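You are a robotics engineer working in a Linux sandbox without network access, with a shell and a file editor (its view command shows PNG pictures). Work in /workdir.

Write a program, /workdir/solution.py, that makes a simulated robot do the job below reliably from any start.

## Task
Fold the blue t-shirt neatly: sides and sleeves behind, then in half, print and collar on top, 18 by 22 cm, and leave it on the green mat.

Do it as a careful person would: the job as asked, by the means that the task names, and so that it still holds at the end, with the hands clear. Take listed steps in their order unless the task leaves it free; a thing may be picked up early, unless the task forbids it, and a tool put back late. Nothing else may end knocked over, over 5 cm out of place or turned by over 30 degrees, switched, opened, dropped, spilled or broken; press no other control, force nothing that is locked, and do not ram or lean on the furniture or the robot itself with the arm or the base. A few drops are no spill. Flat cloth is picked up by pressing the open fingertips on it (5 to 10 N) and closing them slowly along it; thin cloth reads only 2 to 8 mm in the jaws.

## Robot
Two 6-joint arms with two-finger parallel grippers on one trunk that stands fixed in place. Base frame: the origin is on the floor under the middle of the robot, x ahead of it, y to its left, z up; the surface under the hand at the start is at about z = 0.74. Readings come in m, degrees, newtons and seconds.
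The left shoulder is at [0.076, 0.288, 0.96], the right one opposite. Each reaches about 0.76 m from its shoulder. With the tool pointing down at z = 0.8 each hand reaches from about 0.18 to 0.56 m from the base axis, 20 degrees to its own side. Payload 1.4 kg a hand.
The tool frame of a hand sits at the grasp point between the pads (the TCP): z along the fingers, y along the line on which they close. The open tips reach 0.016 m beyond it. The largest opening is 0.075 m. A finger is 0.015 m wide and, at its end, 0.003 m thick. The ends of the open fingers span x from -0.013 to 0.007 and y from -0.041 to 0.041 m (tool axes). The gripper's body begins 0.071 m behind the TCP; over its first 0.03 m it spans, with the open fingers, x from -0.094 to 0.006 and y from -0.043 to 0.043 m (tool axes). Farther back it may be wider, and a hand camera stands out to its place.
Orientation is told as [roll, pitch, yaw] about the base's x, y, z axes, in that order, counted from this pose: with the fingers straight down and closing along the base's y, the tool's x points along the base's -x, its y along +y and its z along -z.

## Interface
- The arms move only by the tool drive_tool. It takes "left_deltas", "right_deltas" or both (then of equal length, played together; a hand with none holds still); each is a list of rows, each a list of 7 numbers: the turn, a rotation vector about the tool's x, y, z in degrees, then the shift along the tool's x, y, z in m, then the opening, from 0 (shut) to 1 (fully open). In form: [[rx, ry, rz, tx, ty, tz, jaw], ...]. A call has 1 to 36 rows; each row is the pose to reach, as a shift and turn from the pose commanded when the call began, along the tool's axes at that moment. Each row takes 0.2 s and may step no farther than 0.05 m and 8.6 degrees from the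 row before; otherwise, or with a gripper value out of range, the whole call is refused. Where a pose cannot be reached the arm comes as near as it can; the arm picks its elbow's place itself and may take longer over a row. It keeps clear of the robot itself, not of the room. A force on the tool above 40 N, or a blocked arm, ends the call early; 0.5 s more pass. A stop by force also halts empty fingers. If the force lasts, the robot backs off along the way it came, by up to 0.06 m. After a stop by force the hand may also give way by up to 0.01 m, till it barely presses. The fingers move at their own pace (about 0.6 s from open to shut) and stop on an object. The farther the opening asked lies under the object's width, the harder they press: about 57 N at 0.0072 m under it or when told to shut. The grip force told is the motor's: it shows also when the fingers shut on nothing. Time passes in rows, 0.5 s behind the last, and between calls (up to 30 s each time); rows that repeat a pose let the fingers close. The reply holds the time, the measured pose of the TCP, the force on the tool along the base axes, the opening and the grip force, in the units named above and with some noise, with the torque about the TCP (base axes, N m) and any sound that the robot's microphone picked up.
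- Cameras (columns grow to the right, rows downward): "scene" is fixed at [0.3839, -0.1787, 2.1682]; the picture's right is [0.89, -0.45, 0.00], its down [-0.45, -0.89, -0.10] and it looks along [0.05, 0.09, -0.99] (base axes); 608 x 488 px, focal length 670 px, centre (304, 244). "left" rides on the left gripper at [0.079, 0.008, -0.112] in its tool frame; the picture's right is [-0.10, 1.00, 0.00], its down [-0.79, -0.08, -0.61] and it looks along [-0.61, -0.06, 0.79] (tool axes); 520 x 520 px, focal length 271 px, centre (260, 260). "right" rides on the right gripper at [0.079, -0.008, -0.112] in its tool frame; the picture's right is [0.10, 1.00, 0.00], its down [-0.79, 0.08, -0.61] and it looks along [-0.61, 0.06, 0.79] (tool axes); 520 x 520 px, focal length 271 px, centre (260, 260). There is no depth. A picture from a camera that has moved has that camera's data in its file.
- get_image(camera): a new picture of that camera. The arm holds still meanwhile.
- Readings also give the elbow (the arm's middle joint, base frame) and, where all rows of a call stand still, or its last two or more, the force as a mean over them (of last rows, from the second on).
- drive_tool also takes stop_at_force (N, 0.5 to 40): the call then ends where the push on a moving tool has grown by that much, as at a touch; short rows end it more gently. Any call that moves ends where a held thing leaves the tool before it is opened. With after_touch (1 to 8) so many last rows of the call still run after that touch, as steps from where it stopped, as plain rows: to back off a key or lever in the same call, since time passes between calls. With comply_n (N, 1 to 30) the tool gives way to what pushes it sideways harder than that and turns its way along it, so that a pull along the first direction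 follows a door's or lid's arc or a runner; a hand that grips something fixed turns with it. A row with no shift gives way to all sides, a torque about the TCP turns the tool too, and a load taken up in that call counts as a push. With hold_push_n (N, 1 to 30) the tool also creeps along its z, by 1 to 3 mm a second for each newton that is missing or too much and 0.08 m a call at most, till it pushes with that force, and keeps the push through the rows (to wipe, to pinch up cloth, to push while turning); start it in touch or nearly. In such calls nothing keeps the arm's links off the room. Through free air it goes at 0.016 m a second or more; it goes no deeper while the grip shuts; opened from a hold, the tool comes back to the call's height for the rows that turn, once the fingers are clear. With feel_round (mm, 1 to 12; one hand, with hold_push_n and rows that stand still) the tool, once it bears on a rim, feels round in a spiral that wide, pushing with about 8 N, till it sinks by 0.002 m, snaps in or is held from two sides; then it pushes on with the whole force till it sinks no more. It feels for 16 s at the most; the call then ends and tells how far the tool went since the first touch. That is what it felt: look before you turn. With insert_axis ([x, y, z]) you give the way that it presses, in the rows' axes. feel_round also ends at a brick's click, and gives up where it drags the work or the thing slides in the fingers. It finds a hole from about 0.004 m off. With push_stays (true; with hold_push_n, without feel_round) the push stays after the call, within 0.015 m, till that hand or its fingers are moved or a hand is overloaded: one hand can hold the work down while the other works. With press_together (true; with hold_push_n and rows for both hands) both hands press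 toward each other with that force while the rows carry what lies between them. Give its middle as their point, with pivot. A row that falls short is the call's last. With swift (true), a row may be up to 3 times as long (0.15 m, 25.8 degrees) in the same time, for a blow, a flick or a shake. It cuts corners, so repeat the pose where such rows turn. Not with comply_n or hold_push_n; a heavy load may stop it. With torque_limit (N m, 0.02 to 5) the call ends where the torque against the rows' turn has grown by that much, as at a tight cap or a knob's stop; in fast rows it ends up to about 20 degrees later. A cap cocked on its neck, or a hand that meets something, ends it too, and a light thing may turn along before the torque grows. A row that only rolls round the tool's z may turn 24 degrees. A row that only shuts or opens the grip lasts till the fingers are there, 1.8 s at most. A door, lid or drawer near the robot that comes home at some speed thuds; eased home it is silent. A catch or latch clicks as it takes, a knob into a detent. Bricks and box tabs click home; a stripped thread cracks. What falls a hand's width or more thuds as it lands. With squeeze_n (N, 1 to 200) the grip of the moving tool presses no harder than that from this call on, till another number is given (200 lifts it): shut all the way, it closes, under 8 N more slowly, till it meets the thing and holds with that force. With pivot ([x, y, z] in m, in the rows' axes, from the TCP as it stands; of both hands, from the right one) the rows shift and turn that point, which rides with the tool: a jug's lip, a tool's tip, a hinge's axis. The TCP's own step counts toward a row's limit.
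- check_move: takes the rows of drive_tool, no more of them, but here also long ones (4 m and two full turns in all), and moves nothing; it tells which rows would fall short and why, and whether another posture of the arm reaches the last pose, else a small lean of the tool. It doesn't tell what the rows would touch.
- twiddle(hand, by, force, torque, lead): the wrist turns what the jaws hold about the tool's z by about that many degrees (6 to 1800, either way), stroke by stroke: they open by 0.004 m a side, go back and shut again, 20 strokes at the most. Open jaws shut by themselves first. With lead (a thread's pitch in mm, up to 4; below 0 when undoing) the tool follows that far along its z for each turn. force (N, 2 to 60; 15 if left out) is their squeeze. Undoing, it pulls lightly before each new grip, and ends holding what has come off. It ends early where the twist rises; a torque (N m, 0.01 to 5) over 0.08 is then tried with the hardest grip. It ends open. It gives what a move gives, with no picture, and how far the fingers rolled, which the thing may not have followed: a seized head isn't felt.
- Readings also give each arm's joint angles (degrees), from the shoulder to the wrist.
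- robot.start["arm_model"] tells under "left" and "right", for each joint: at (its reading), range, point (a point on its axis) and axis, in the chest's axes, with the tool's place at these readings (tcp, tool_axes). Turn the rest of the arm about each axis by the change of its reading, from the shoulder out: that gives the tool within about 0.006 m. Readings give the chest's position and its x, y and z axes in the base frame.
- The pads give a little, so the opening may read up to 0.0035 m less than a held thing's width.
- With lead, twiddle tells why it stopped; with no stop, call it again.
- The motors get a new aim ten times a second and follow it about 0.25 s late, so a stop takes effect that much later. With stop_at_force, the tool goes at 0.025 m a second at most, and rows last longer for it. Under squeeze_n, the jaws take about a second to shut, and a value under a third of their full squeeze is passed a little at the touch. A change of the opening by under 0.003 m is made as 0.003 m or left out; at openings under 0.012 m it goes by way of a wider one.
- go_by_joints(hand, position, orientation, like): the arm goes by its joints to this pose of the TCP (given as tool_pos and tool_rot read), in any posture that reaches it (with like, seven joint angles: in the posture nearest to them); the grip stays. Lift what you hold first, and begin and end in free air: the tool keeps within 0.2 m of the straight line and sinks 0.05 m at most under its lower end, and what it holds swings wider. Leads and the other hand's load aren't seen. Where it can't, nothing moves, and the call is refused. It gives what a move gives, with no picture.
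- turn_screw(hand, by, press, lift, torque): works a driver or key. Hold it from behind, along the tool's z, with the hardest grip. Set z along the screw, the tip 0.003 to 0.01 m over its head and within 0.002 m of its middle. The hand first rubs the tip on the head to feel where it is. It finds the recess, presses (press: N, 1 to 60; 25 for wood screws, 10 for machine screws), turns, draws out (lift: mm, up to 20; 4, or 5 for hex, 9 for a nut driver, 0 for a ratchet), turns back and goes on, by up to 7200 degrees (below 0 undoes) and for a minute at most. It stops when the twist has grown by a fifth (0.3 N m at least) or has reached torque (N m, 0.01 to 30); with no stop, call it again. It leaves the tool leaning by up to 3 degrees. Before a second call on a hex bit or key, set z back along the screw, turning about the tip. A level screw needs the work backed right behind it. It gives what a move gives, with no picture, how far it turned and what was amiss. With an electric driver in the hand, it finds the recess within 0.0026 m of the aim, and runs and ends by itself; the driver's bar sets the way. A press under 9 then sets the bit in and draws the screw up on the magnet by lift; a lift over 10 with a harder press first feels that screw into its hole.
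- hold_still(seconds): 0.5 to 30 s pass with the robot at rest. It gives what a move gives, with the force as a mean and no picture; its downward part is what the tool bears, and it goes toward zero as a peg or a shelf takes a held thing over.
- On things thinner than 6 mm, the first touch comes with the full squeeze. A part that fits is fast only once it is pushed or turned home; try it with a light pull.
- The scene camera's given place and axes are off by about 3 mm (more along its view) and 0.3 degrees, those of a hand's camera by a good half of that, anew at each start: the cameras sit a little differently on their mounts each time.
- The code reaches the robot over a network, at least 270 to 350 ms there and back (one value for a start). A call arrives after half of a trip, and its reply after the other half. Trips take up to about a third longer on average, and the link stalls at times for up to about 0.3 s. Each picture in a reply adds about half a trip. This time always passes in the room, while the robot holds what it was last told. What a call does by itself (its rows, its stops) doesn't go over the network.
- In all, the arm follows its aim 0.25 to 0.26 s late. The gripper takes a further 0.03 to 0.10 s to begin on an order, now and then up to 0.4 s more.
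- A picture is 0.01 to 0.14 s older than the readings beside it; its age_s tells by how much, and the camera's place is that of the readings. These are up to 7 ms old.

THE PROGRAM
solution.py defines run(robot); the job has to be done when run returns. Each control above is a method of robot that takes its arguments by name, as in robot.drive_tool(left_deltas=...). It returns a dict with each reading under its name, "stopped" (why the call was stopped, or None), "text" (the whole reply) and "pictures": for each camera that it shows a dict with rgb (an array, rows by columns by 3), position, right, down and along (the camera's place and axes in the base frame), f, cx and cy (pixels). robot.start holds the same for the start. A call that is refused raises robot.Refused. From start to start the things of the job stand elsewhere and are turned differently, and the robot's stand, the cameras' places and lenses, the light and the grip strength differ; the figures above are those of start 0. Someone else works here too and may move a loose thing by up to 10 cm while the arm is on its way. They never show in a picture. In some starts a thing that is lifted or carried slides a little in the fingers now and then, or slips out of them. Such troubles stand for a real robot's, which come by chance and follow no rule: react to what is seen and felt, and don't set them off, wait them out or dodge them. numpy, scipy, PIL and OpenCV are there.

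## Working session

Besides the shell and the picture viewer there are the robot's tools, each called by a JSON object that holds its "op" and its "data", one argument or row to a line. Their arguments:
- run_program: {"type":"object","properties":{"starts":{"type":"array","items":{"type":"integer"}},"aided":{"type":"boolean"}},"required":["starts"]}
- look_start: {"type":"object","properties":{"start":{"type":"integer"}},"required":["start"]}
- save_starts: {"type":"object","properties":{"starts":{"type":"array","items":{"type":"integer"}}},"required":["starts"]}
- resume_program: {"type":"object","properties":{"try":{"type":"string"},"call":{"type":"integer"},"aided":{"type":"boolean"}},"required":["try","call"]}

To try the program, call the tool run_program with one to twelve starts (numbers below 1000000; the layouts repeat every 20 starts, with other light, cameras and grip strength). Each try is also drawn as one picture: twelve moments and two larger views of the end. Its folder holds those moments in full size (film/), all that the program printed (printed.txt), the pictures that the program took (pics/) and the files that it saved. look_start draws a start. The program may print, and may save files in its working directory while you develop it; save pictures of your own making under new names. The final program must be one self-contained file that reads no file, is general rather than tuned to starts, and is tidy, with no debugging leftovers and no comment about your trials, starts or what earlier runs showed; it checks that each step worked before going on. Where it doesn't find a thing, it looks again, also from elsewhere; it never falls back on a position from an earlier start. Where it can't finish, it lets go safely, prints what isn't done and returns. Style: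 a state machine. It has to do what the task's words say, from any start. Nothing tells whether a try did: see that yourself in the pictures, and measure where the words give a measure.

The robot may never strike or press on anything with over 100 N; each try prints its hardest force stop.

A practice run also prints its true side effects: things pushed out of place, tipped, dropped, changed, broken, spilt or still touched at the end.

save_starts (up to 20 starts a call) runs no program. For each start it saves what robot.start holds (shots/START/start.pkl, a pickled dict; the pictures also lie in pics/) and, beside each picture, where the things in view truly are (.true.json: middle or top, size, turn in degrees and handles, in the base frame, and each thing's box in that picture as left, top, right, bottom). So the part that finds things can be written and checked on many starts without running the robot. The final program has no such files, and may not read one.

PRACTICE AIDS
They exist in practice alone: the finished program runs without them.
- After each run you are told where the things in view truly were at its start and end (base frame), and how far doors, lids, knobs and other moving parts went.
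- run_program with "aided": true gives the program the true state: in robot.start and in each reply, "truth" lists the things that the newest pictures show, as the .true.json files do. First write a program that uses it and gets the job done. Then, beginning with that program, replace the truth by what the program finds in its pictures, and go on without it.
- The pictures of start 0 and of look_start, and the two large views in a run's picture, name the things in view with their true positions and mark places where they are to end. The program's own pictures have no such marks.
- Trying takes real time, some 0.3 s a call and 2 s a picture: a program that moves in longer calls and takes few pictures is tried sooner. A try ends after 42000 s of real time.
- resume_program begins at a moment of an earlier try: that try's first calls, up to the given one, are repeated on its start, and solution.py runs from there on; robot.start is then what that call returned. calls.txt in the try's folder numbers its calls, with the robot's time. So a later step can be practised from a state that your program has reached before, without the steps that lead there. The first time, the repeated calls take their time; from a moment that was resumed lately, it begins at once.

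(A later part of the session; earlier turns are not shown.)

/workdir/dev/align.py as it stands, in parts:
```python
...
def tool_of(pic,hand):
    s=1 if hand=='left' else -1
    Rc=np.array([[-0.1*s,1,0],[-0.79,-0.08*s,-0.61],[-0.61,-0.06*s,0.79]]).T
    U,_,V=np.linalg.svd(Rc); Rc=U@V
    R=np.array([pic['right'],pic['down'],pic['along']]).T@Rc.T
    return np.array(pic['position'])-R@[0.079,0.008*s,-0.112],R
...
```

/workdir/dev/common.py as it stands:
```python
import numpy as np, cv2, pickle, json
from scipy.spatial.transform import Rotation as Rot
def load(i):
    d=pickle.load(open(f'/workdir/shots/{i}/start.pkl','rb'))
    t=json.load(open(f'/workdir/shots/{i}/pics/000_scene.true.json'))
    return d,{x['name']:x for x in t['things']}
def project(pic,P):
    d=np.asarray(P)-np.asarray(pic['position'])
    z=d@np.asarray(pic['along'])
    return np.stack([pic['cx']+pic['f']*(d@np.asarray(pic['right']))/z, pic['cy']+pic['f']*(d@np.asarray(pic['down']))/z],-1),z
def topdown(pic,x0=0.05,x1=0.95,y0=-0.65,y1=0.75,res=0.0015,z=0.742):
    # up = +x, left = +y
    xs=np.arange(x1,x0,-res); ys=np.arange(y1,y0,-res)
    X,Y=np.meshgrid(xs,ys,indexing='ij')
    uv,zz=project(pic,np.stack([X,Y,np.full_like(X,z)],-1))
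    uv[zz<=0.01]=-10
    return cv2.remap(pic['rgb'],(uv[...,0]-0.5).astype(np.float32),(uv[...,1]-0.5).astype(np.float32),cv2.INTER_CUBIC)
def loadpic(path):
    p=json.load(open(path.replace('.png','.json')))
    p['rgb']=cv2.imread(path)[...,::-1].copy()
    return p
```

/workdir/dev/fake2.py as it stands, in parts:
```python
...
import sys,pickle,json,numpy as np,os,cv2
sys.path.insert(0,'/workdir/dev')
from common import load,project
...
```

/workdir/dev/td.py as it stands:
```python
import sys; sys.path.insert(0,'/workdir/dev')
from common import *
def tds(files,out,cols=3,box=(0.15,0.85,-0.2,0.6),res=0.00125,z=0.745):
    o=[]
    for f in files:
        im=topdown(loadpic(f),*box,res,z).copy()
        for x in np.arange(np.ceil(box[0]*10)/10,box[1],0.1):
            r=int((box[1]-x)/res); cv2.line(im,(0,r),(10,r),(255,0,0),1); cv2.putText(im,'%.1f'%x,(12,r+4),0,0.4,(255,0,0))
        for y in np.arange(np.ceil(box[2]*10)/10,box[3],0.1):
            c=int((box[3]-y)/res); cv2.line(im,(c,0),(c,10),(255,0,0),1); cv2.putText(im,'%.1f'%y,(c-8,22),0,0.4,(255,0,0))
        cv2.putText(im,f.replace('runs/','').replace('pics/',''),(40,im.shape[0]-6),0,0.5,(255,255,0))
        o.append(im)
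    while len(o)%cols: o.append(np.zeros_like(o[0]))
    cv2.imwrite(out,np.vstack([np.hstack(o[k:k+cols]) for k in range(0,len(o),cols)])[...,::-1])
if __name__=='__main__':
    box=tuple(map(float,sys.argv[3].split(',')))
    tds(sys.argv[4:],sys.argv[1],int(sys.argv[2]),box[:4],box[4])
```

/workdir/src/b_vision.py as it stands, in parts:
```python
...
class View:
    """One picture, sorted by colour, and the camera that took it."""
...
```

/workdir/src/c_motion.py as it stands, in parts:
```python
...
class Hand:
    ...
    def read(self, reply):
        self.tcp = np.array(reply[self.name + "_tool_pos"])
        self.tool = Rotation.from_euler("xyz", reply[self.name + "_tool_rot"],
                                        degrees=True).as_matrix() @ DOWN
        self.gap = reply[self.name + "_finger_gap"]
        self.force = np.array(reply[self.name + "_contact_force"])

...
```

{"op": "run_program", "data": {
  "starts": [0,1,2,3,4,6,7,14,16,17],
  "aided": true
}}

```text
start 0: the program crashed; ended at 43 s after 21 calls; force stops 0; side effects: child tee is still touched; picture: runs/006_start0/film.png
truly, at the start (base frame, m): green mat top [0.55, -0.302, 0.743], turned -90.0 degrees; blue t-shirt middle [0.493, 0.213, 0.742], its own corners (two of the hem, then the upper outer ends) [[0.593, -0.054, 0.742], [0.271, 0.033, 0.742], [0.279, 0.39, 0.743], [0.766, 0.257, 0.743]], the middle of its top edge [0.546, 0.408, 0.742], 100% lying open
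truly, at the end (base frame, m): green mat top [0.55, -0.302, 0.743], turned -90.0 degrees; blue t-shirt middle [0.399, 0.158, 0.745], its own corners (two of the hem, then the upper outer ends) [[0.505, -0.082, 0.742], [0.351, -0.05, 0.751], [0.386, 0.275, 0.769], [0.619, 0.261, 0.742]], the middle of its top edge [0.367, 0.347, 0.742], 72% lying open
gaps [0.0023, 0.0023] [ 0.017 -0.001]
near 0.072 0.082
TROUBLE a hand could not reach its pose
Traceback (most recent call last):
  File "solution.py", line 694, in run
    j.sides(); j.half_fold(); j.to_mat()
    ~~~~~~~^^
  File "solution.py", line 635, in sides
    s.slide({L:(-0.05,0.36),R:(-0.05,0.05)},Frame((0.32,max(mat_left+0.04,-0.08)),0)); s.look(park=False)
    ~~~~~~~^^^^^^^^^^^^^^^^^^^^^^^^^^^^^^^^^^^^^^^^^^^^^^^^^^^^^^^^^^^^^^^^^^^^^^^^^^
  File "solution.py", line 623, in slide
    A.move({h:[changed(q,Z,zs[h]-h.sink(q[XY])) for q in p[1:]] for h,p in plan.items()},step=0.013,settle=1)
    ~~~~~~^^^^^^^^^^^^^^^^^^^^^^^^^^^^^^^^^^^^^^^^^^^^^^^^^^^^^^^^^^^^^^^^^^^^^^^^^^^^^^^^^^^^^^^^^^^^^^^^^^^
  File "solution.py", line 414, in move
    self._play(hands, rows + rows[-1:] * settle)
    ~~~~~~~~~~^^^^^^^^^^^^^^^^^^^^^^^^^^^^^^^^^^
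  File "solution.py", line 443, in _play
    raise Trouble(reply["stopped"] or "a hand could not reach its pose")
<run_path>.Trouble: a hand could not reach its pose

During handling of the above exception, another exception occurred:

Traceback (most recent call last):
  File "solution.py", line 697, in run
    j.arms.move({h:[changed(h.aim,GAP,0.03)] for h in j.arms.hands}); j.package()
    ~~~~~~~~~~~^^^^^^^^^^^^^^^^^^^^^^^^^^^^^^^^^^^^^^^^^^^^^^^^^^^^^
  File "solution.py", line 414, in move
    self._play(hands, rows + rows[-1:] * settle)
    ~~~~~~~~~~^^^^^^^^^^^^^^^^^^^^^^^^^^^^^^^^^^
  File "solution.py", line 443, in _play
    raise Trouble(reply["stopped"] or "a hand could not reach its pose")
<run_path>.Trouble: stopped in row 1 (left hand): the held thing left the tool; the commanded pose is now the measured one

start 1: the program ran to its end; ended at 60 s after 28 calls; force stops 0; side effects: none; picture: runs/006_start1/film.png
truly, at the start (base frame, m): green mat top [0.55, -0.302, 0.743], turned -90.0 degrees; blue t-shirt middle [0.503, 0.225, 0.742], its own corners (two of the hem, then the upper outer ends) [[0.676, -0.002, 0.742], [0.343, -0.011, 0.742], [0.247, 0.333, 0.743], [0.752, 0.347, 0.743]], the middle of its top edge [0.497, 0.428, 0.742], 100% lying open
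truly, at the end (base frame, m): green mat top [0.55, -0.302, 0.743], turned -90.0 degrees; blue t-shirt middle [0.371, 0.145, 0.744], its own corners (two of the hem, then the upper outer ends) [[0.489, -0.095, 0.742], [0.282, -0.072, 0.756], [0.407, 0.241, 0.756], [0.601, 0.244, 0.742]], the middle of its top edge [0.355, 0.349, 0.742], 81% lying open
gaps [0.0022, 0.0021] [0.023 0.023]
near 0.103 0.089
TROUBLE no posture
package [0.347 0.448] 0.77 0.759

start 2: the program ran to its end; ended at 85 s after 37 calls; force stops 0; side effects: none; picture: runs/006_start2/film.png
truly, at the start (base frame, m): green mat top [0.5, -0.202, 0.743], turned -90.0 degrees; blue t-shirt middle [0.424, 0.281, 0.742], its own corners (two of the hem, then the upper outer ends) [[0.556, 0.028, 0.742], [0.226, 0.076, 0.742], [0.191, 0.431, 0.743], [0.69, 0.359, 0.743]], the middle of its top edge [0.453, 0.482, 0.742], 100% lying open
truly, at the end (base frame, m): green mat top [0.5, -0.202, 0.743], turned -90.0 degrees; blue t-shirt middle [0.418, 0.24, 0.745], its own corners (two of the hem, then the upper outer ends) [[0.607, 0.058, 0.742], [0.429, 0.015, 0.755], [0.413, 0.353, 0.756], [0.604, 0.383, 0.742]], the middle of its top edge [0.341, 0.421, 0.742], 76% lying open
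gaps [0.0022, 0.0022] [ 0.019 -0.001]
near 0.07 0.089
TROUBLE no posture
package [0.338 0.429] 0.75 0.76

start 3: the program ran to its end; ended at 14 s after 7 calls; force stops 1, the hardest at 40 N; side effects: none; picture: runs/006_start3/film.png
truly, at the start (base frame, m): green mat top [0.55, -0.252, 0.743], turned -90.0 degrees; blue t-shirt middle [0.49, 0.208, 0.742], its own corners (two of the hem, then the upper outer ends) [[0.586, -0.061, 0.742], [0.266, 0.031, 0.742], [0.279, 0.387, 0.743], [0.764, 0.249, 0.743]], the middle of its top edge [0.545, 0.403, 0.742], 100% lying open
truly, at the end (base frame, m): green mat top [0.55, -0.252, 0.743], turned -90.0 degrees; blue t-shirt middle [0.49, 0.208, 0.742], its own corners (two of the hem, then the upper outer ends) [[0.586, -0.061, 0.742], [0.266, 0.031, 0.742], [0.278, 0.387, 0.742], [0.764, 0.249, 0.743]], the middle of its top edge [0.545, 0.403, 0.742], 100% lying open
TROUBLE stopped in row 6 (left hand): the force on the tool passed its limit at 40 N (the readings are from after the stop); the commanded pose is now the measured one
package [0.507 0.441] 0.68 0.748

start 4: the program ran to its end; ended at 53 s after 28 calls; force stops 0; side effects: none; picture: runs/006_start4/film.png
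truly, at the start (base frame, m): green mat top [0.55, -0.302, 0.743], turned -90.0 degrees; blue t-shirt middle [0.471, 0.142, 0.742], its own corners (two of the hem, then the upper outer ends) [[0.603, -0.111, 0.742], [0.273, -0.064, 0.742], [0.237, 0.291, 0.743], [0.737, 0.22, 0.743]], the middle of its top edge [0.499, 0.343, 0.742], 100% lying open
truly, at the end (base frame, m): green mat top [0.55, -0.302, 0.743], turned -90.0 degrees; blue t-shirt middle [0.392, 0.15, 0.744], its own corners (two of the hem, then the upper outer ends) [[0.512, -0.088, 0.742], [0.354, -0.07, 0.756], [0.421, 0.262, 0.76], [0.612, 0.257, 0.742]], the middle of its top edge [0.362, 0.35, 0.742], 77% lying open
gaps [0.0023, 0.0021] [ 0.025 -0.002]
near 0.072 0.091
TROUBLE no posture
package [0.342 0.379] 0.73 0.761

start 6: the program ran to its end; ended at 52 s after 26 calls; force stops 0; side effects: none; picture: runs/006_start6/film.png
truly, at the start (base frame, m): green mat top [0.55, -0.202, 0.743], turned -90.0 degrees; blue t-shirt middle [0.479, 0.271, 0.742], its own corners (two of the hem, then the upper outer ends) [[0.618, 0.022, 0.742], [0.287, 0.06, 0.742], [0.241, 0.414, 0.743], [0.743, 0.356, 0.743]], the middle of its top edge [0.502, 0.472, 0.742], 100% lying open
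truly, at the end (base frame, m): green mat top [0.55, -0.202, 0.743], turned -90.0 degrees; blue t-shirt middle [0.353, 0.2, 0.744], its own corners (two of the hem, then the upper outer ends) [[0.482, -0.035, 0.742], [0.278, -0.022, 0.751], [0.373, 0.296, 0.758], [0.578, 0.31, 0.742]], the middle of its top edge [0.327, 0.4, 0.742], 80% lying open
gaps [0.0022, 0.0023] [0.028 0.029]
near 0.093 0.092
TROUBLE a hand could not reach its pose
package [0.347 0.44 ] 0.77 0.759

start 7: the program ran to its end; ended at 57 s after 28 calls; force stops 0; side effects: none; picture: runs/006_start7/film.png
truly, at the start (base frame, m): green mat top [0.55, -0.302, 0.743], turned -90.0 degrees; blue t-shirt middle [0.487, 0.184, 0.742], its own corners (two of the hem, then the upper outer ends) [[0.685, -0.022, 0.742], [0.355, -0.069, 0.742], [0.221, 0.262, 0.743], [0.721, 0.333, 0.743]], the middle of its top edge [0.459, 0.385, 0.742], 100% lying open
truly, at the end (base frame, m): green mat top [0.55, -0.302, 0.743], turned -90.0 degrees; blue t-shirt middle [0.399, 0.151, 0.744], its own corners (two of the hem, then the upper outer ends) [[0.526, -0.08, 0.742], [0.365, -0.066, 0.757], [0.428, 0.253, 0.763], [0.613, 0.27, 0.742]], the middle of its top edge [0.357, 0.349, 0.742], 75% lying open
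gaps [0.0023, 0.0018] [ 0.029 -0.002]
near 0.078 0.084
TROUBLE no posture
package [0.34 0.44] 0.75 0.764

start 14: the program ran to its end; ended at 76 s after 35 calls; force stops 0; side effects: none; picture: runs/006_start14/film.png
truly, at the start (base frame, m): green mat top [0.5, -0.202, 0.743], turned -90.0 degrees; blue t-shirt middle [0.435, 0.254, 0.742], its own corners (two of the hem, then the upper outer ends) [[0.599, 0.02, 0.742], [0.266, 0.025, 0.742], [0.184, 0.372, 0.743], [0.689, 0.366, 0.743]], the middle of its top edge [0.438, 0.457, 0.742], 100% lying open
truly, at the end (base frame, m): green mat top [0.5, -0.202, 0.743], turned -90.0 degrees; blue t-shirt middle [0.369, 0.193, 0.744], its own corners (two of the hem, then the upper outer ends) [[0.487, -0.045, 0.742], [0.28, -0.028, 0.756], [0.411, 0.283, 0.757], [0.597, 0.295, 0.742]], the middle of its top edge [0.35, 0.397, 0.742], 80% lying open
gaps [0.0023, 0.0016] [0.014 0.018]
near 0.097 0.08
TROUBLE a hand could not reach its pose
package [0.337 0.449] 0.76 0.759

start 16: the program ran to its end; ended at 74 s after 36 calls; force stops 0; side effects: none; picture: runs/006_start16/film.png
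truly, at the start (base frame, m): green mat top [0.55, -0.352, 0.743], turned -90.0 degrees; blue t-shirt middle [0.46, 0.148, 0.742], its own corners (two of the hem, then the upper outer ends) [[0.647, -0.067, 0.742], [0.316, -0.098, 0.742], [0.199, 0.239, 0.743], [0.701, 0.285, 0.743]], the middle of its top edge [0.442, 0.35, 0.742], 100% lying open
truly, at the end (base frame, m): green mat top [0.55, -0.352, 0.743], turned -90.0 degrees; blue t-shirt middle [0.383, 0.148, 0.744], its own corners (two of the hem, then the upper outer ends) [[0.498, -0.089, 0.742], [0.302, -0.071, 0.755], [0.418, 0.239, 0.762], [0.607, 0.254, 0.742]], the middle of its top edge [0.357, 0.349, 0.742], 77% lying open
gaps [0.0021, 0.0021] [0.015 0.021]
near 0.092 0.077
TROUBLE no posture
package [0.333 0.434] 0.77 0.765

start 17: the program ran to its end; ended at 6 s after 3 calls; force stops 0; side effects: none; picture: runs/006_start17/film.png
truly, at the start (base frame, m): green mat top [0.5, -0.202, 0.743], turned -90.0 degrees; blue t-shirt middle [0.409, 0.351, 0.742], its own corners (two of the hem, then the upper outer ends) [[0.544, 0.1, 0.742], [0.214, 0.143, 0.742], [0.173, 0.497, 0.743], [0.674, 0.432, 0.743]], the middle of its top edge [0.435, 0.552, 0.742], 100% lying open
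truly, at the end (base frame, m): green mat top [0.5, -0.202, 0.743], turned -90.0 degrees; blue t-shirt middle [0.409, 0.351, 0.742], its own corners (two of the hem, then the upper outer ends) [[0.544, 0.1, 0.742], [0.214, 0.143, 0.742], [0.173, 0.497, 0.743], [0.674, 0.432, 0.743]], the middle of its top edge [0.435, 0.552, 0.742], 100% lying open
TROUBLE no slide posture
package [0.507 0.443] 0.69 0.75
```

```bash
cd /workdir; cut -c1-230 runs/006_start0/log.txt; echo ======; cut -c1-230 runs/006_start3/log.txt | head -12
```

```text
cal True [3.902,0.277,1.154]
cal True [-0.907,1.138,-3.206]
PINCH [0.284,0.38,0.743,74.812,1.93,-0.524,0.037] [0.286,0.055,0.743,74.812,1.93,-0.524,0.035]
   #1 t=4.2 rows=15 l:[0.2846,0.3787,0.794][-5.1,-3.6,75.6] F[0.4,0.0,2.2] g0.0374 r:[0.2854,0.0519,0.797][-0.3,-0.3,71.0] F[-0.3,-1.0,1.9] g0.0351 
   #2 pic left
  seen left [-0.011,0.003] 164 1
   #3 pic right
  seen right [-0.008,-0.006] 83 1
   #4 t=7.2 rows=6 l:[0.2736,0.3834,0.756][-4.4,-2.7,76.7] F[-1.6,0.0,11.9] g0.0374 r:[0.2782,0.0496,0.7587][-1.3,0.6,71.9] F[-0.6,-1.1,9.9] g0.0351 
   #5 pic left
  seen left [0.007,-0.013] 141 0.695
  pressed left z 0.74 dF [-2.,0.,9.7] depth 0.01739 along -0.01376 lean [1.644,-0.552] want [1.93,-0.524]
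   #6 pic right
  seen right [0.025,-0.001] 121 0.7686
  pressed right z 0.7427 dF [-0.3,-0.1,8.] depth -0.0009937 along -0.002411 lean [2.482,-0.721] want [1.93,-0.524]
   #7 t=11.4 rows=7 l:[0.2816,0.3809,0.7565][-6.8,-2.0,76.7] F[-1.6,-1.5,11.8] g0.0023 r:[0.2834,0.0487,0.7591][-3.0,0.9,72.1] F[-2.2,-5.2,10.3] g0.0023 
  closed left 0.0023 [0.283,0.383,0.741,75.524,3.819,-1.785,0.002]
   #8 pic left
  closed right 0.0023 [0.285,0.051,0.743,75.308,4.011,-1.524,0.002]
   #9 pic right
  arc left L 0.1466 D 0.2582
  arc right L 0.07649 D 0.138
   #10 t=17.9 rows=23 l:[0.5353,0.3126,0.7947][5.4,-1.8,75.9] F[-8.4,-1.1,0.7] g0.0023 r:[0.4191,0.0106,0.7891][9.3,-1.7,71.6] F[1.1,2.0,1.0] g0.0023 
   #11 pic left
   #12 pic right
   #13 t=20.0 rows=1 l:[0.5353,0.3128,0.7947][5.4,-1.8,75.9] F[-7.7,-0.5,0.6] g0.0304 r:[0.4171,0.0088,0.7847][9.6,-1.2,71.5] F[3.7,3.6,-0.2] g0.03 
   #14 t=21.5 rows=3 l:[0.5341,0.3121,0.836][6.2,-1.5,75.8] F[-8.6,-0.2,-0.6] g0.0304 r:[0.4181,0.0089,0.8257][9.1,-2.5,71.4] F[3.4,2.8,-2.2] g0.03 
   #15 t=26.9 rows=23 l:[0.197,0.528,0.9767][1.4,-4.3,46.4] F[-2.3,-5.2,-3.0] g0.0394 r:[0.1982,-0.5281,0.9763][1.2,0.6,-48.3] F[0.4,2.4,-0.8] g0.0394 
   #16 pic scene [[[0.58,-0.056,0.742],[0.433,-0.003,0.75],[0.526,0.321,0.77],[0.753,0.258,0.742]],[0.53,0.406,0.742],0.772,0.76]
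LOOK [0.424,-0.008] -15.03 sizes [-0.018,-0.008] in 1 out 0.001902 inw -0.003637
SLIDE [0.469,0.353,0.743,-15.026,0.,-0.,0.05] [0.27,0.28,0.743,0.,0.,0.,0.05] [0.388,0.053,0.743,-15.026,0.,-0.,0.05] [0.27,-0.03,0.743,0.,0.,0.,0.05]
   #17 t=32.3 rows=19 l:[0.4682,0.3545,0.7997][1.6,-4.5,-13.1] F[0.2,-0.6,2.1] g0.0484 r:[0.3857,0.056,0.8006][0.8,1.2,-18.3] F[4.4,3.9,1.1] g0.0484 
   #18 t=35.0 rows=7 l:[0.4671,0.3541,0.7582][1.8,-3.4,-14.1] F[1.3,0.2,8.3] g0.0484 r:[0.3862,0.0558,0.7613][-0.2,1.9,-18.2] F[-1.6,-2.3,7.8] g0.0503 
   #19 t=36.3 rows=2 l:[0.467,0.3543,0.7578][1.8,-3.4,-14.1] F[-1.8,-0.9,9.4] g0.0484 r:[0.3862,0.0559,0.7613][-0.2,1.9,-18.2] F[-0.6,-1.9,9.4] g0.0503 
  pressed left 0.7418 dF [-2.,-0.3,7.3]
  pressed right 0.7453 dF [-5.,-5.8,8.3]
   #20 t=40.7 rows=19 l:[0.3197,0.2842,0.7598][0.3,-12.7,0.5] F[3.3,3.0,14.9] g0.0503 r:[0.2944,-0.0031,0.763][6.2,-2.6,-4.5] F[5.0,4.0,11.0] g0.0499  left hand out of reach, approached as far as the arm can: row 18 (row 18: the a
TROUBLE a hand could not reach its pose
   #21 t=42.6 rows=1 l:[0.3207,0.2834,0.7626][0.3,-13.2,0.9] F[-2.3,0.3,4.8] g0.0312 r:[0.2927,-0.007,0.7636][5.5,-2.6,-4.2] F[0.2,-0.8,1.2] g0.03 stopped in row 1 (left hand): the held thing left the tool; the commanded pose is n
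======
cal True [-0.183,-2.009,1.667]
cal True [0.183,-0.171,3.009]
PINCH [0.277,0.374,0.743,74.205,4.811,-1.361,0.031] [0.276,0.049,0.743,74.205,4.811,-1.361,0.029]
   #1 t=4.1 rows=15 l:[0.2794,0.3748,0.7953][-6.5,0.8,75.2] F[0.7,0.9,1.8] g0.0312 r:[0.2745,0.0499,0.798][-5.1,-0.8,76.7] F[-1.1,-4.3,2.7] g0.0289 
   #2 pic left
  seen left [-0.001,0.002] 124 1
   #3 pic right
  seen right [-0.005,0.006] 70 1
   #4 t=7.1 rows=6 l:[0.2738,0.372,0.7586][-5.8,1.9,75.7] F[0.9,0.2,1.4] g0.0312 r:[0.2699,0.0477,0.7614][-4.8,1.6,77.3] F[0.5,0.4,-0.3] g0.0293 stopped in row 6 (left hand): the force on the tool passed its limit at 40 N (the rea
TROUBLE stopped in row 6 (left hand): the force on the tool passed its limit at 40 N (the readings are from after the stop); the commanded pose is now the measured one
   #5 t=8.2 rows=1 l:[0.2739,0.372,0.7586][-5.8,1.9,75.7] F[0.0,-0.6,1.0] g0.0312 r:[0.2701,0.048,0.7613][-4.8,1.5,77.3] F[-0.1,0.9,0.3] g0.0289 
   #6 t=13.6 rows=23 l:[0.1972,0.5244,0.9748][-2.0,-0.4,46.9] F[-1.3,-4.1,-3.1] g0.0399 r:[0.1967,-0.5243,0.9679][-0.4,-0.3,-42.3] F[-1.3,4.4,-2.0] g0.041 
```

```bash
cd /workdir && python3 dev/td.py /tmp/a.png 4 0.2,0.8,-0.12,0.52,0.0016 $(for i in 0 1 2 4 6 7 14 16; do f=$(grep -n "LOOK" runs/006_start$i/log.txt | grep -v "sizes \[\]" | head -1 | cut -d: -f1); n=$(head -$f runs/006_start$i/log.txt | grep "pic scene" | tail -1 | sed 's/ *#\([0-9]*\).*/\1/'); k=$(head -$f runs/006_start$i/log.txt | grep -c "pic scene"); ls runs/006_start$i/pics/*scene.png | sed -n "$((k+1))p"; done); grep -h "pressed l\|pressed r" runs/006_start*/log.txt | grep depth | cut -c1-200
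```

```text
  pressed left z 0.74 dF [-2.,0.,9.7] depth 0.01739 along -0.01376 lean [1.644,-0.552] want [1.93,-0.524]
  pressed right z 0.7427 dF [-0.3,-0.1,8.] depth -0.0009937 along -0.002411 lean [2.482,-0.721] want [1.93,-0.524]
  pressed left z 0.7424 dF [-4.3,-0.2,24.4] depth 0.02268 along 4.024e-05 lean [4.882,0.584] want [4.998,0.129]
  pressed right z 0.7423 dF [-5.4,-8.,8.8] depth 0.02349 along -0.0004669 lean [5.186,0.053] want [4.998,0.129]
  pressed left z 0.7395 dF [-2.9,0.4,13.8] depth 0.01364 along 0.007024 lean [3.866,0.187] want [3.999,0.1]
  pressed right z 0.7404 dF [-4.6,-4.3,8.5] depth 0.01835 along 0.002491 lean [3.577,-0.434] want [3.999,0.1]
  pressed left z 0.7408 dF [-4.2,-0.4,9.3] depth 0.01464 along 0.00706 lean [0.468,0.026] want [0.,-0.]
  pressed right z 0.7418 dF [-0.6,0.4,7.7] depth 0.02114 along -0.003672 lean [0.31,-0.18] want [0.,0.]
  pressed left z 0.7402 dF [-2.3,-2.6,11.2] depth 0.01877 along 0.002641 lean [2.724,0.486] want [2.,0.044]
  pressed right z 0.7426 dF [-4.,-2.7,6.9] depth -0.0008738 along -0.0002844 lean [2.083,-0.747] want [2.,0.044]
  pressed left z 0.7394 dF [-3.7,2.2,14.3] depth 0.02459 along 0.0003934 lean [3.953,-0.329] want [3.962,-0.551]
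  pressed right z 0.7403 dF [-4.2,-1.3,7.3] depth -0.001719 along -0.002707 lean [4.,-0.531] want [3.962,-0.551]
  pressed left z 0.7418 dF [-4.7,3.1,11.8] depth 0.02781 along -0.002896 lean [4.043,-0.427] want [3.973,-0.463]
  pressed right z 0.7433 dF [-2.4,-4.1,8.5] depth 0.02895 along -1.739e-05 lean [3.882,-0.529] want [3.973,-0.463]
  pressed left z 0.7422 dF [-0.8,0.5,12.4] depth 0.02883 along -0.002027 lean [3.292,6.926] want [3.17,6.477]
  pressed right z 0.7401 dF [-0.7,-1.5,7.6] depth -0.001776 along -0.001263 lean [4.155,0.485] want [3.965,0.53]
```

View /tmp/a.png

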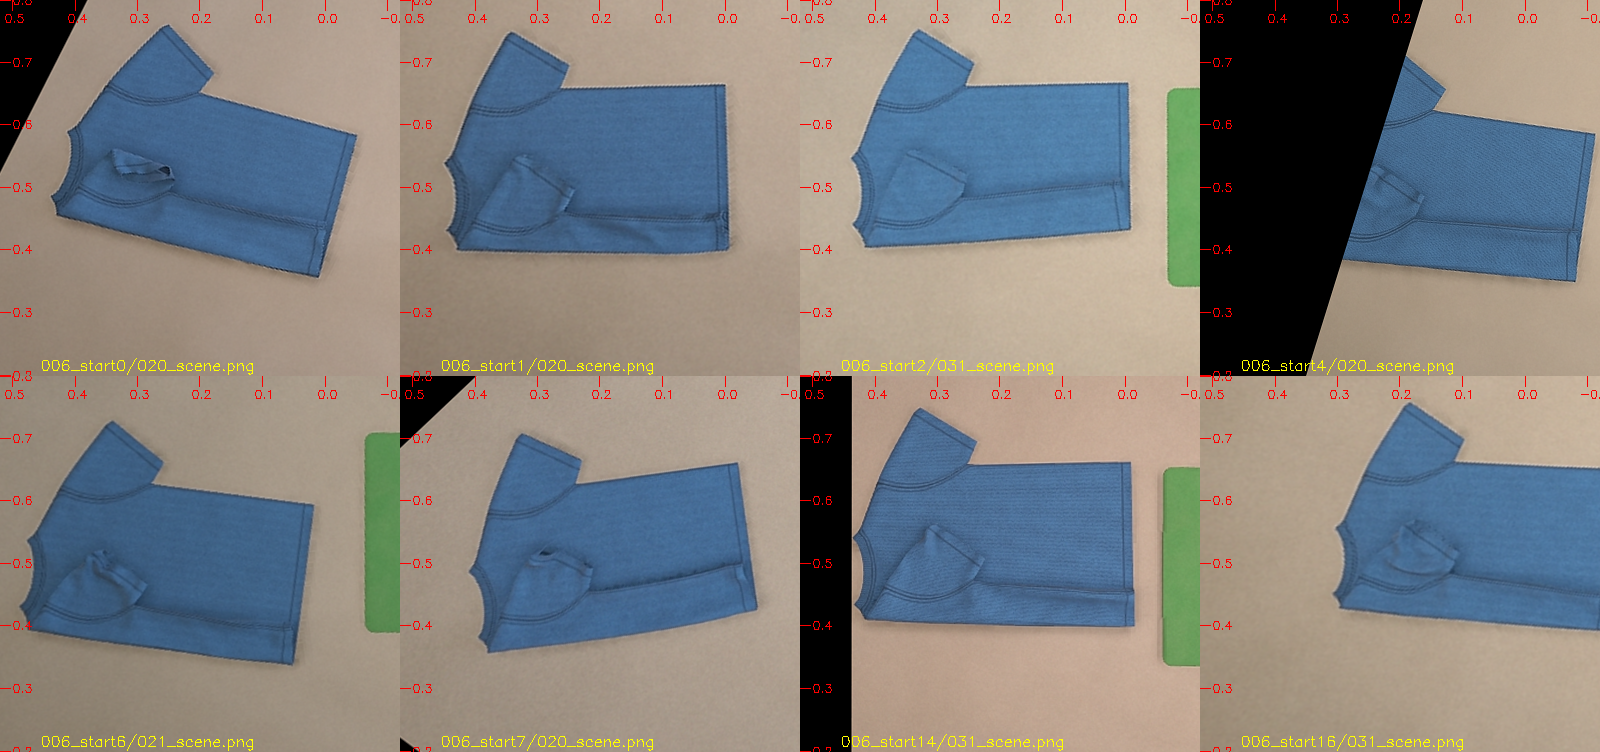

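```bash
cd /workdir && grep -n "hold_push" dev/e*.py | cut -c1-220; grep -h -A3 "^\[.*push\|^\[press" runs/002_start19/printed.txt runs/003_start0/printed.txt | cut -c1-200 | head -24; for i in 1 4 6 14; do echo "== $i"; awk '/^SLIDE/{f=1} f' runs/006_start$i/log.txt | grep -v "pic" | cut -c1-330 | tail -12 | head -10; done
```

```text
dev/e1.py:16:        g.go({h:(p,R,0.6)},nmin=5,hold_push_n=7,tag='push',verbose=True)
dev/e1.py:17:        g.go({h:(p,R,0.0)},nmin=10,hold=2,hold_push_n=7,tag='close',verbose=True)
[push] t=13.5 stopped=None pics=[]
   left: pos [0.2273 0.1975 0.7582] err [0. 0. 0.] rot [-0.6, -0.1, -0.1] cmdrot [-0.6 -0.1 -0.1] F [-0.5, 0.5, 6.3] M [0.11, 0.0, -0.05] gap 0.0456 gf 0.1 q [25.5, 17.4, 0.0, 144.1, 18.2, 89.5, 25.4]
time_s: 13.5
left_tool_pos: [0.2273, 0.1975, 0.7582]
--
[push] t=19.9 stopped=None pics=[]
   right: pos [ 0.297  -0.0901  0.7583] err [ 0.2  0.3 -1.4] rot [0.6, -0.4, -0.2] cmdrot [ 0.6 -0.3 -0.3] F [-1.5, -1.9, 8.4] M [-0.07, -0.02, -0.04] gap 0.0449 gf 0.0 q [36.6, 34.6, 0.0, 114.3, 30.5
time_s: 19.9
left_tool_pos: [0.2276, 0.1984, 0.7584]
--
[press] t=6.9 stopped=None pics=[]
   left: pos [0.3012 0.3615 0.7556] err [ 2.6  1.9 13.6] rot [-0.5, -0.8, 74.1] cmdrot [ 0.   0.  74.8] F [-3.6, 1.1, 13.8] M [0.01, -0.04, 0.02] gap 0.0296 gf 0.0 q [-22.1, 23.3, 0.0, 135.2, 20.6, 90
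   right: pos [0.2982 0.048  0.7601] err [ 2.3  2.8 18.1] rot [0.1, -0.7, 74.4] cmdrot [ 0.   0.  74.8] F [-1.6, -2.1, 7.1] M [0.01, 0.1, -0.01] gap 0.03 gf 0.0 q [57.3, 54.5, 0.0, 75.7, 49.1, 89.7, -
[]
== 1
   #19 t=43.8 rows=2 l:[0.4364,0.3551,0.7581][0.3,-2.0,1.9] F[-2.7,-0.1,8.5] g0.0491 r:[0.4466,0.0506,0.761][2.0,0.8,-48.6] F[-0.9,-1.4,9.7] g0.0493 
  pressed left 0.7421 dF [-3.5,-0.8,6.1]
  pressed right 0.745 dF [-3.8,-1.7,7.1]
   #20 t=48.5 rows=19 l:[0.3077,0.2829,0.7598][-0.1,-9.5,0.8] F[5.1,3.0,12.3] g0.0491 r:[0.2975,0.0004,0.7658][9.0,2.5,-50.9] F[4.2,3.0,10.0] g0.0489 
  lag [-0.043,-0.003] [-0.031,-0.03]
   #23 t=51.5 rows=5 l:[0.3062,0.2813,0.7594][0.1,-9.5,0.8] F[5.1,3.6,15.1] g0.0491 r:[0.2756,-0.0198,0.7667][10.8,3.2,-50.8] F[3.4,4.0,10.9] g0.0488 
   #24 t=53.8 rows=7 l:[0.304,0.2813,0.841][0.4,-1.2,0.8] F[0.9,-0.4,-3.7] g0.0491 r:[0.2745,-0.019,0.839][0.2,0.9,-50.3] F[1.4,-0.8,-3.4] g0.0491 
LOOK [0.325,-0.079] -4.497 sizes [] in 0.8861 out 0.002201 inw -0.09905
TROUBLE no posture
   #26 t=55.7 rows=1 l:[0.3054,0.2819,0.8422][0.3,-1.6,0.7] F[0.5,-2.1,-2.0] g0.0302 r:[0.2753,-0.0188,0.8398][0.3,0.9,-50.3] F[1.4,0.6,-2.4] g0.0302 
== 4
   #19 t=38.3 rows=2 l:[0.4175,0.2746,0.7586][-1.0,1.9,-9.8] F[-2.2,-0.1,8.6] g0.049 r:[0.3749,-0.0293,0.7595][0.0,1.7,-9.5] F[-1.3,-3.3,8.6] g0.0498 
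  pressed left 0.7426 dF [-2.8,-1.2,6.3]
  pressed right 0.7435 dF [-1.7,-3.5,6.9]
   #20 t=41.8 rows=13 l:[0.3066,0.2786,0.7584][-0.8,-5.8,-2.3] F[5.5,-0.8,11.7] g0.049 r:[0.2928,-0.0171,0.7601][2.5,-2.3,-1.7] F[5.2,0.7,10.4] g0.05 
  lag [-0.042,0.001] [-0.027,-0.014]
   #23 t=44.5 rows=3 l:[0.3067,0.2794,0.7582][-0.8,-5.9,-2.2] F[5.2,-1.0,10.9] g0.049 r:[0.293,-0.0198,0.7603][3.7,-3.4,-1.8] F[4.6,3.7,11.3] g0.0498 
   #24 t=46.6 rows=6 l:[0.305,0.2808,0.8415][-0.5,2.5,-1.9] F[0.8,-0.4,-3.3] g0.049 r:[0.2922,-0.0234,0.8394][-1.8,2.1,-1.8] F[1.3,0.7,-2.9] g0.05 
LOOK [0.344,-0.078] -2.565 sizes [] in 0.9751 out 0.002852 inw -0.08058
TROUBLE no posture
   #26 t=48.6 rows=1 l:[0.3059,0.2804,0.8418][-0.5,2.4,-1.8] F[-0.1,-0.3,-2.4] g0.03 r:[0.2926,-0.023,0.8397][-1.7,2.0,-1.8] F[1.1,0.2,-1.6] g0.0298 
== 6
SLIDE [0.425,0.402,0.743,-7.331,0.,-0.,0.05] [0.27,0.337,0.743,0.,0.,0.,0.05] [0.386,0.095,0.743,-52.331,0.,-0.,0.05] [0.27,0.027,0.743,-45.,0.,-0.,0.05]
   #18 t=34.6 rows=20 l:[0.4237,0.403,0.795][-2.6,3.0,-6.7] F[-6.6,-1.1,1.1] g0.0512 r:[0.3869,0.0987,0.8022][0.9,0.7,-52.6] F[-0.3,0.0,1.7] g0.0482 
   #19 t=37.6 rows=8 l:[0.4241,0.4039,0.7604][-2.3,3.7,-7.6] F[1.8,0.5,7.7] g0.0482 r:[0.3847,0.0992,0.7609][0.0,1.0,-52.5] F[-5.9,-6.3,9.6] g0.0482 
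  pressed left 0.7444 dF [8.4,1.6,6.6]
  pressed right 0.7449 dF [-5.6,-6.3,7.9]
   #20 t=42.8 rows=19 l:[0.2953,0.3448,0.7593][-0.5,-0.8,-0.1] F[3.8,2.9,9.8] g0.0505 r:[0.2955,0.0623,0.764][8.1,3.0,-46.7] F[4.9,2.9,9.5] g0.0505 
  lag [-0.03,-0.008] [-0.029,-0.035]
   #23 t=46.0 rows=5 l:[0.2883,0.3375,0.7596][-0.4,-0.1,-0.4] F[1.8,2.5,8.4] g0.0503 r:[0.2742,0.0378,0.7642][9.4,3.5,-46.6] F[4.0,2.7,10.6] g0.0504  right hand out of reach, approached as far as the arm can: row 4 (row 4: the arm would meet the robot's body; short by 0.004 m and 0.0 degrees)
TROUBLE a hand could not reach its pose
   #24 t=47.5 rows=1 l:[0.2867,0.3345,0.7597][-0.8,0.3,-0.3] F[3.3,2.0,10.9] g0.0282 r:[0.2681,0.0319,0.7624][8.1,3.6,-46.1] F[1.0,0.9,10.5] g0.0302 
== 14
   #26 t=58.3 rows=20 l:[0.4411,0.3487,0.798][-1.9,-1.6,5.9] F[0.0,0.8,3.0] g0.0511 r:[0.443,0.0424,0.8][2.1,0.9,-42.0] F[-9.0,-8.0,1.5] g0.0485 
   #27 t=60.8 rows=8 l:[0.436,0.3467,0.7585][-1.9,-0.8,5.0] F[-2.9,-0.7,8.7] g0.0499 r:[0.4453,0.0406,0.7606][1.9,1.2,-42.2] F[1.7,1.7,9.1] g0.0485 
   #28 t=62.0 rows=2 l:[0.4359,0.3467,0.7583][-1.9,-0.7,4.9] F[-3.2,0.3,9.1] g0.0499 r:[0.4453,0.0406,0.7605][1.9,1.2,-42.2] F[1.7,0.7,9.0] g0.0485 
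  pressed left 0.7423 dF [-3.2,-0.5,6.1]
  pressed right 0.7445 dF [10.7,8.7,7.5]
   #29 t=67.2 rows=19 l:[0.3156,0.346,0.7584][-1.2,-10.3,4.4] F[5.2,-0.6,13.4] g0.0501 r:[0.2929,0.0577,0.764][8.3,2.6,-43.8] F[4.5,1.3,9.7] g0.0501 
  lag [-0.051,-0.007] [-0.026,-0.028]
   #32 t=69.6 rows=4 l:[0.3131,0.3427,0.7592][-1.1,-10.2,4.2] F[4.2,3.1,14.5] g0.0499 r:[0.2757,0.0441,0.7649][10.2,3.5,-43.7] F[3.5,2.7,9.2] g0.0499  right hand out of reach, approached as far as the arm can: row 3 (row 3: the arm would meet the robot's body; short by 0.006 m and 0.0 degrees)
TROUBLE a hand could not reach its pose
   #33 t=71.2 rows=1 l:[0.3094,0.3405,0.7592][-1.2,-9.5,4.1] F[4.1,1.5,13.5] g0.0304 r:[0.2687,0.0389,0.7625][8.6,3.6,-43.5] F[3.6,0.6,9.4] g0.0294 
```

```bash
cd /workdir && cat > /tmp/t3.py <<'EOF'
import sys,glob; sys.path.insert(0,'/workdir/dev')
exec(open('/workdir/src/a_geometry.py').read()+open('/workdir/src/b_vision.py').read())
from common import loadpic
ims=[]
for i in (0,7):
  for f in sorted(glob.glob(f'/workdir/runs/006_start{i}/pics/*t.png'))[2:10]:
    p=loadpic(f); v=View(p); im=p['rgb'].copy()
    for q in v.blue_edge.astype(int): cv2.circle(im,tuple(q),1,(255,0,0),-1)
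    im=im[60:400,110:410].copy(); cv2.putText(im,f[-22:],(3,14),0,0.45,(255,255,0),1); ims.append(im)
ims=[ims[k] for k in (0,2,4,6,1,3,5,7)]+[ims[8+k] for k in (0,2,4,6)]
cv2.imwrite('/tmp/a.png',np.vstack([np.hstack(ims[k:k+4]) for k in range(0,12,4)])[...,::-1])
EOF
python3 /tmp/t3.py
```

```text
(no output)
```

View /tmp/a.png

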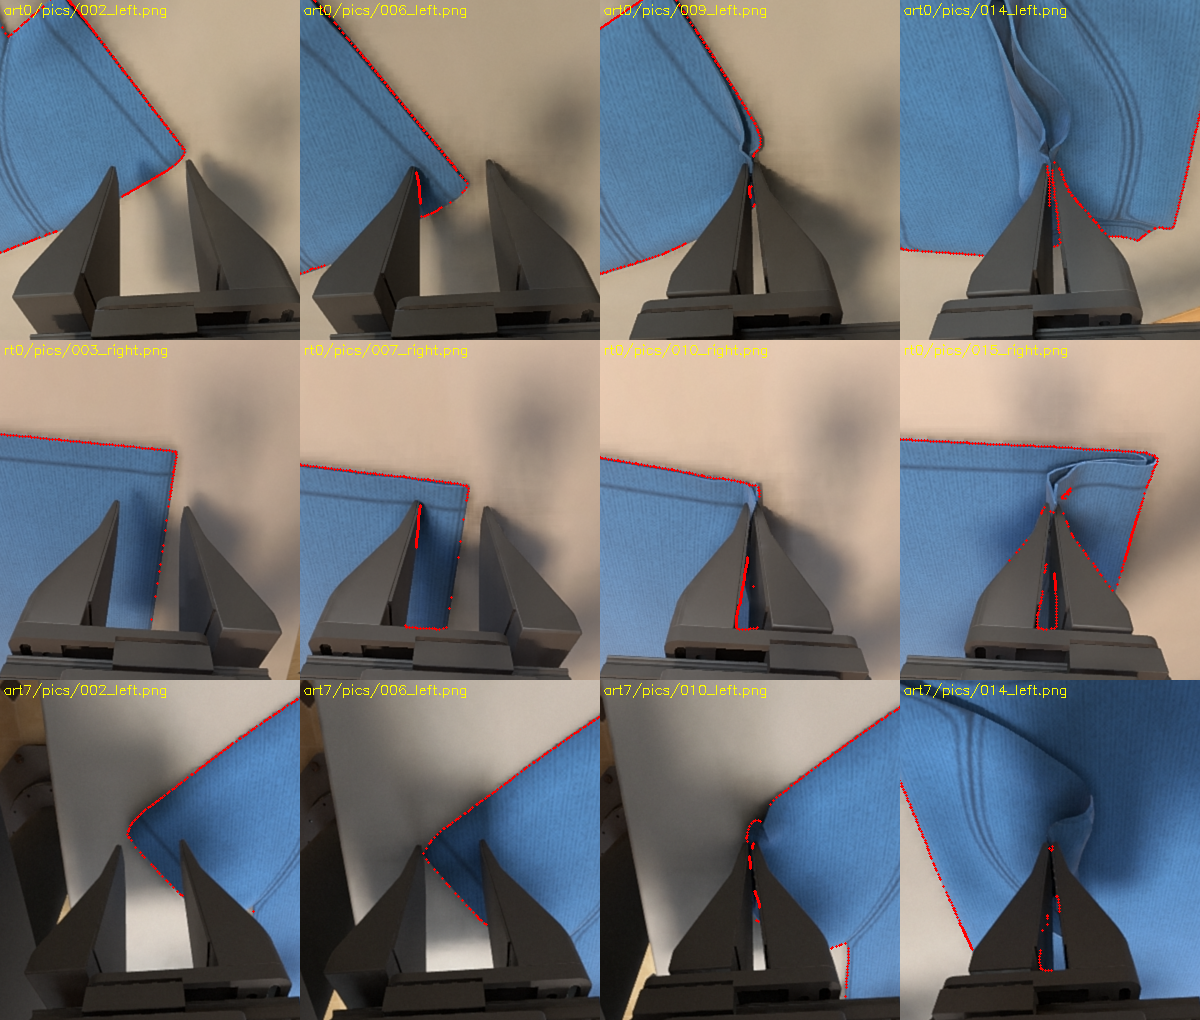

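```bash
cd /workdir && cat > /tmp/t4.py <<'EOF'
import sys,glob; sys.path.insert(0,'/workdir/dev')
from align import *
def grip(pic,hand,gap):
    p,R=tool_of(pic,hand); im=pic['rgb'].copy()
    F=np.array([(0.008,0,0.018),(0.008,0.004,0.018),(-0.013,0,0.018),(-0.013,0.004,0.018),(0.028,0,-0.05),(0.028,0.027,-0.05),(-0.03,0,-0.05),(-0.03,0.027,-0.05),(0.028,0.027,-0.07),(0.028,0,-0.07)])
    for P in [(F+[0,gap/2,0])*[1,s,1] for s in (1,-1)]+[np.array([(x,y,z) for x in (0.028,-0.05) for y in (-0.05,0.05) for z in (-0.06,-0.08)])]:
        uv,_=project(pic,p+P@R.T); cv2.polylines(im,[cv2.convexHull(uv.astype(np.int32))],True,(255,0,0),1)
    return im
fs=[('runs/006_start0/pics/002_left.png',0.0374),('runs/006_start0/pics/007_right.png',0.0351),('runs/006_start0/pics/014_left.png',0.0023),('runs/006_start2/pics/000_left.png',0.0749),('runs/006_start7/pics/000_right.png',0.0749),('runs/006_start14/pics/000_right.png',0.0749)]
ims=[grip(loadpic('/workdir/'+f),'left' if 'left' in f else 'right',g)[160:480] for f,g in fs]
cv2.imwrite('/tmp/a.png',np.vstack([np.hstack(ims[:3]),np.hstack(ims[3:])])[...,::-1])
EOF
python3 /tmp/t4.py; for i in 0 1 2 3 7 14; do python3 -c "
import json;print(json.load(open('/workdir/runs/006_start$i/pics/000_left.json'))['f'],end=' ')"; done
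```

```text
271.2 271.2 271.2 271.2 271.2 271.2 
```

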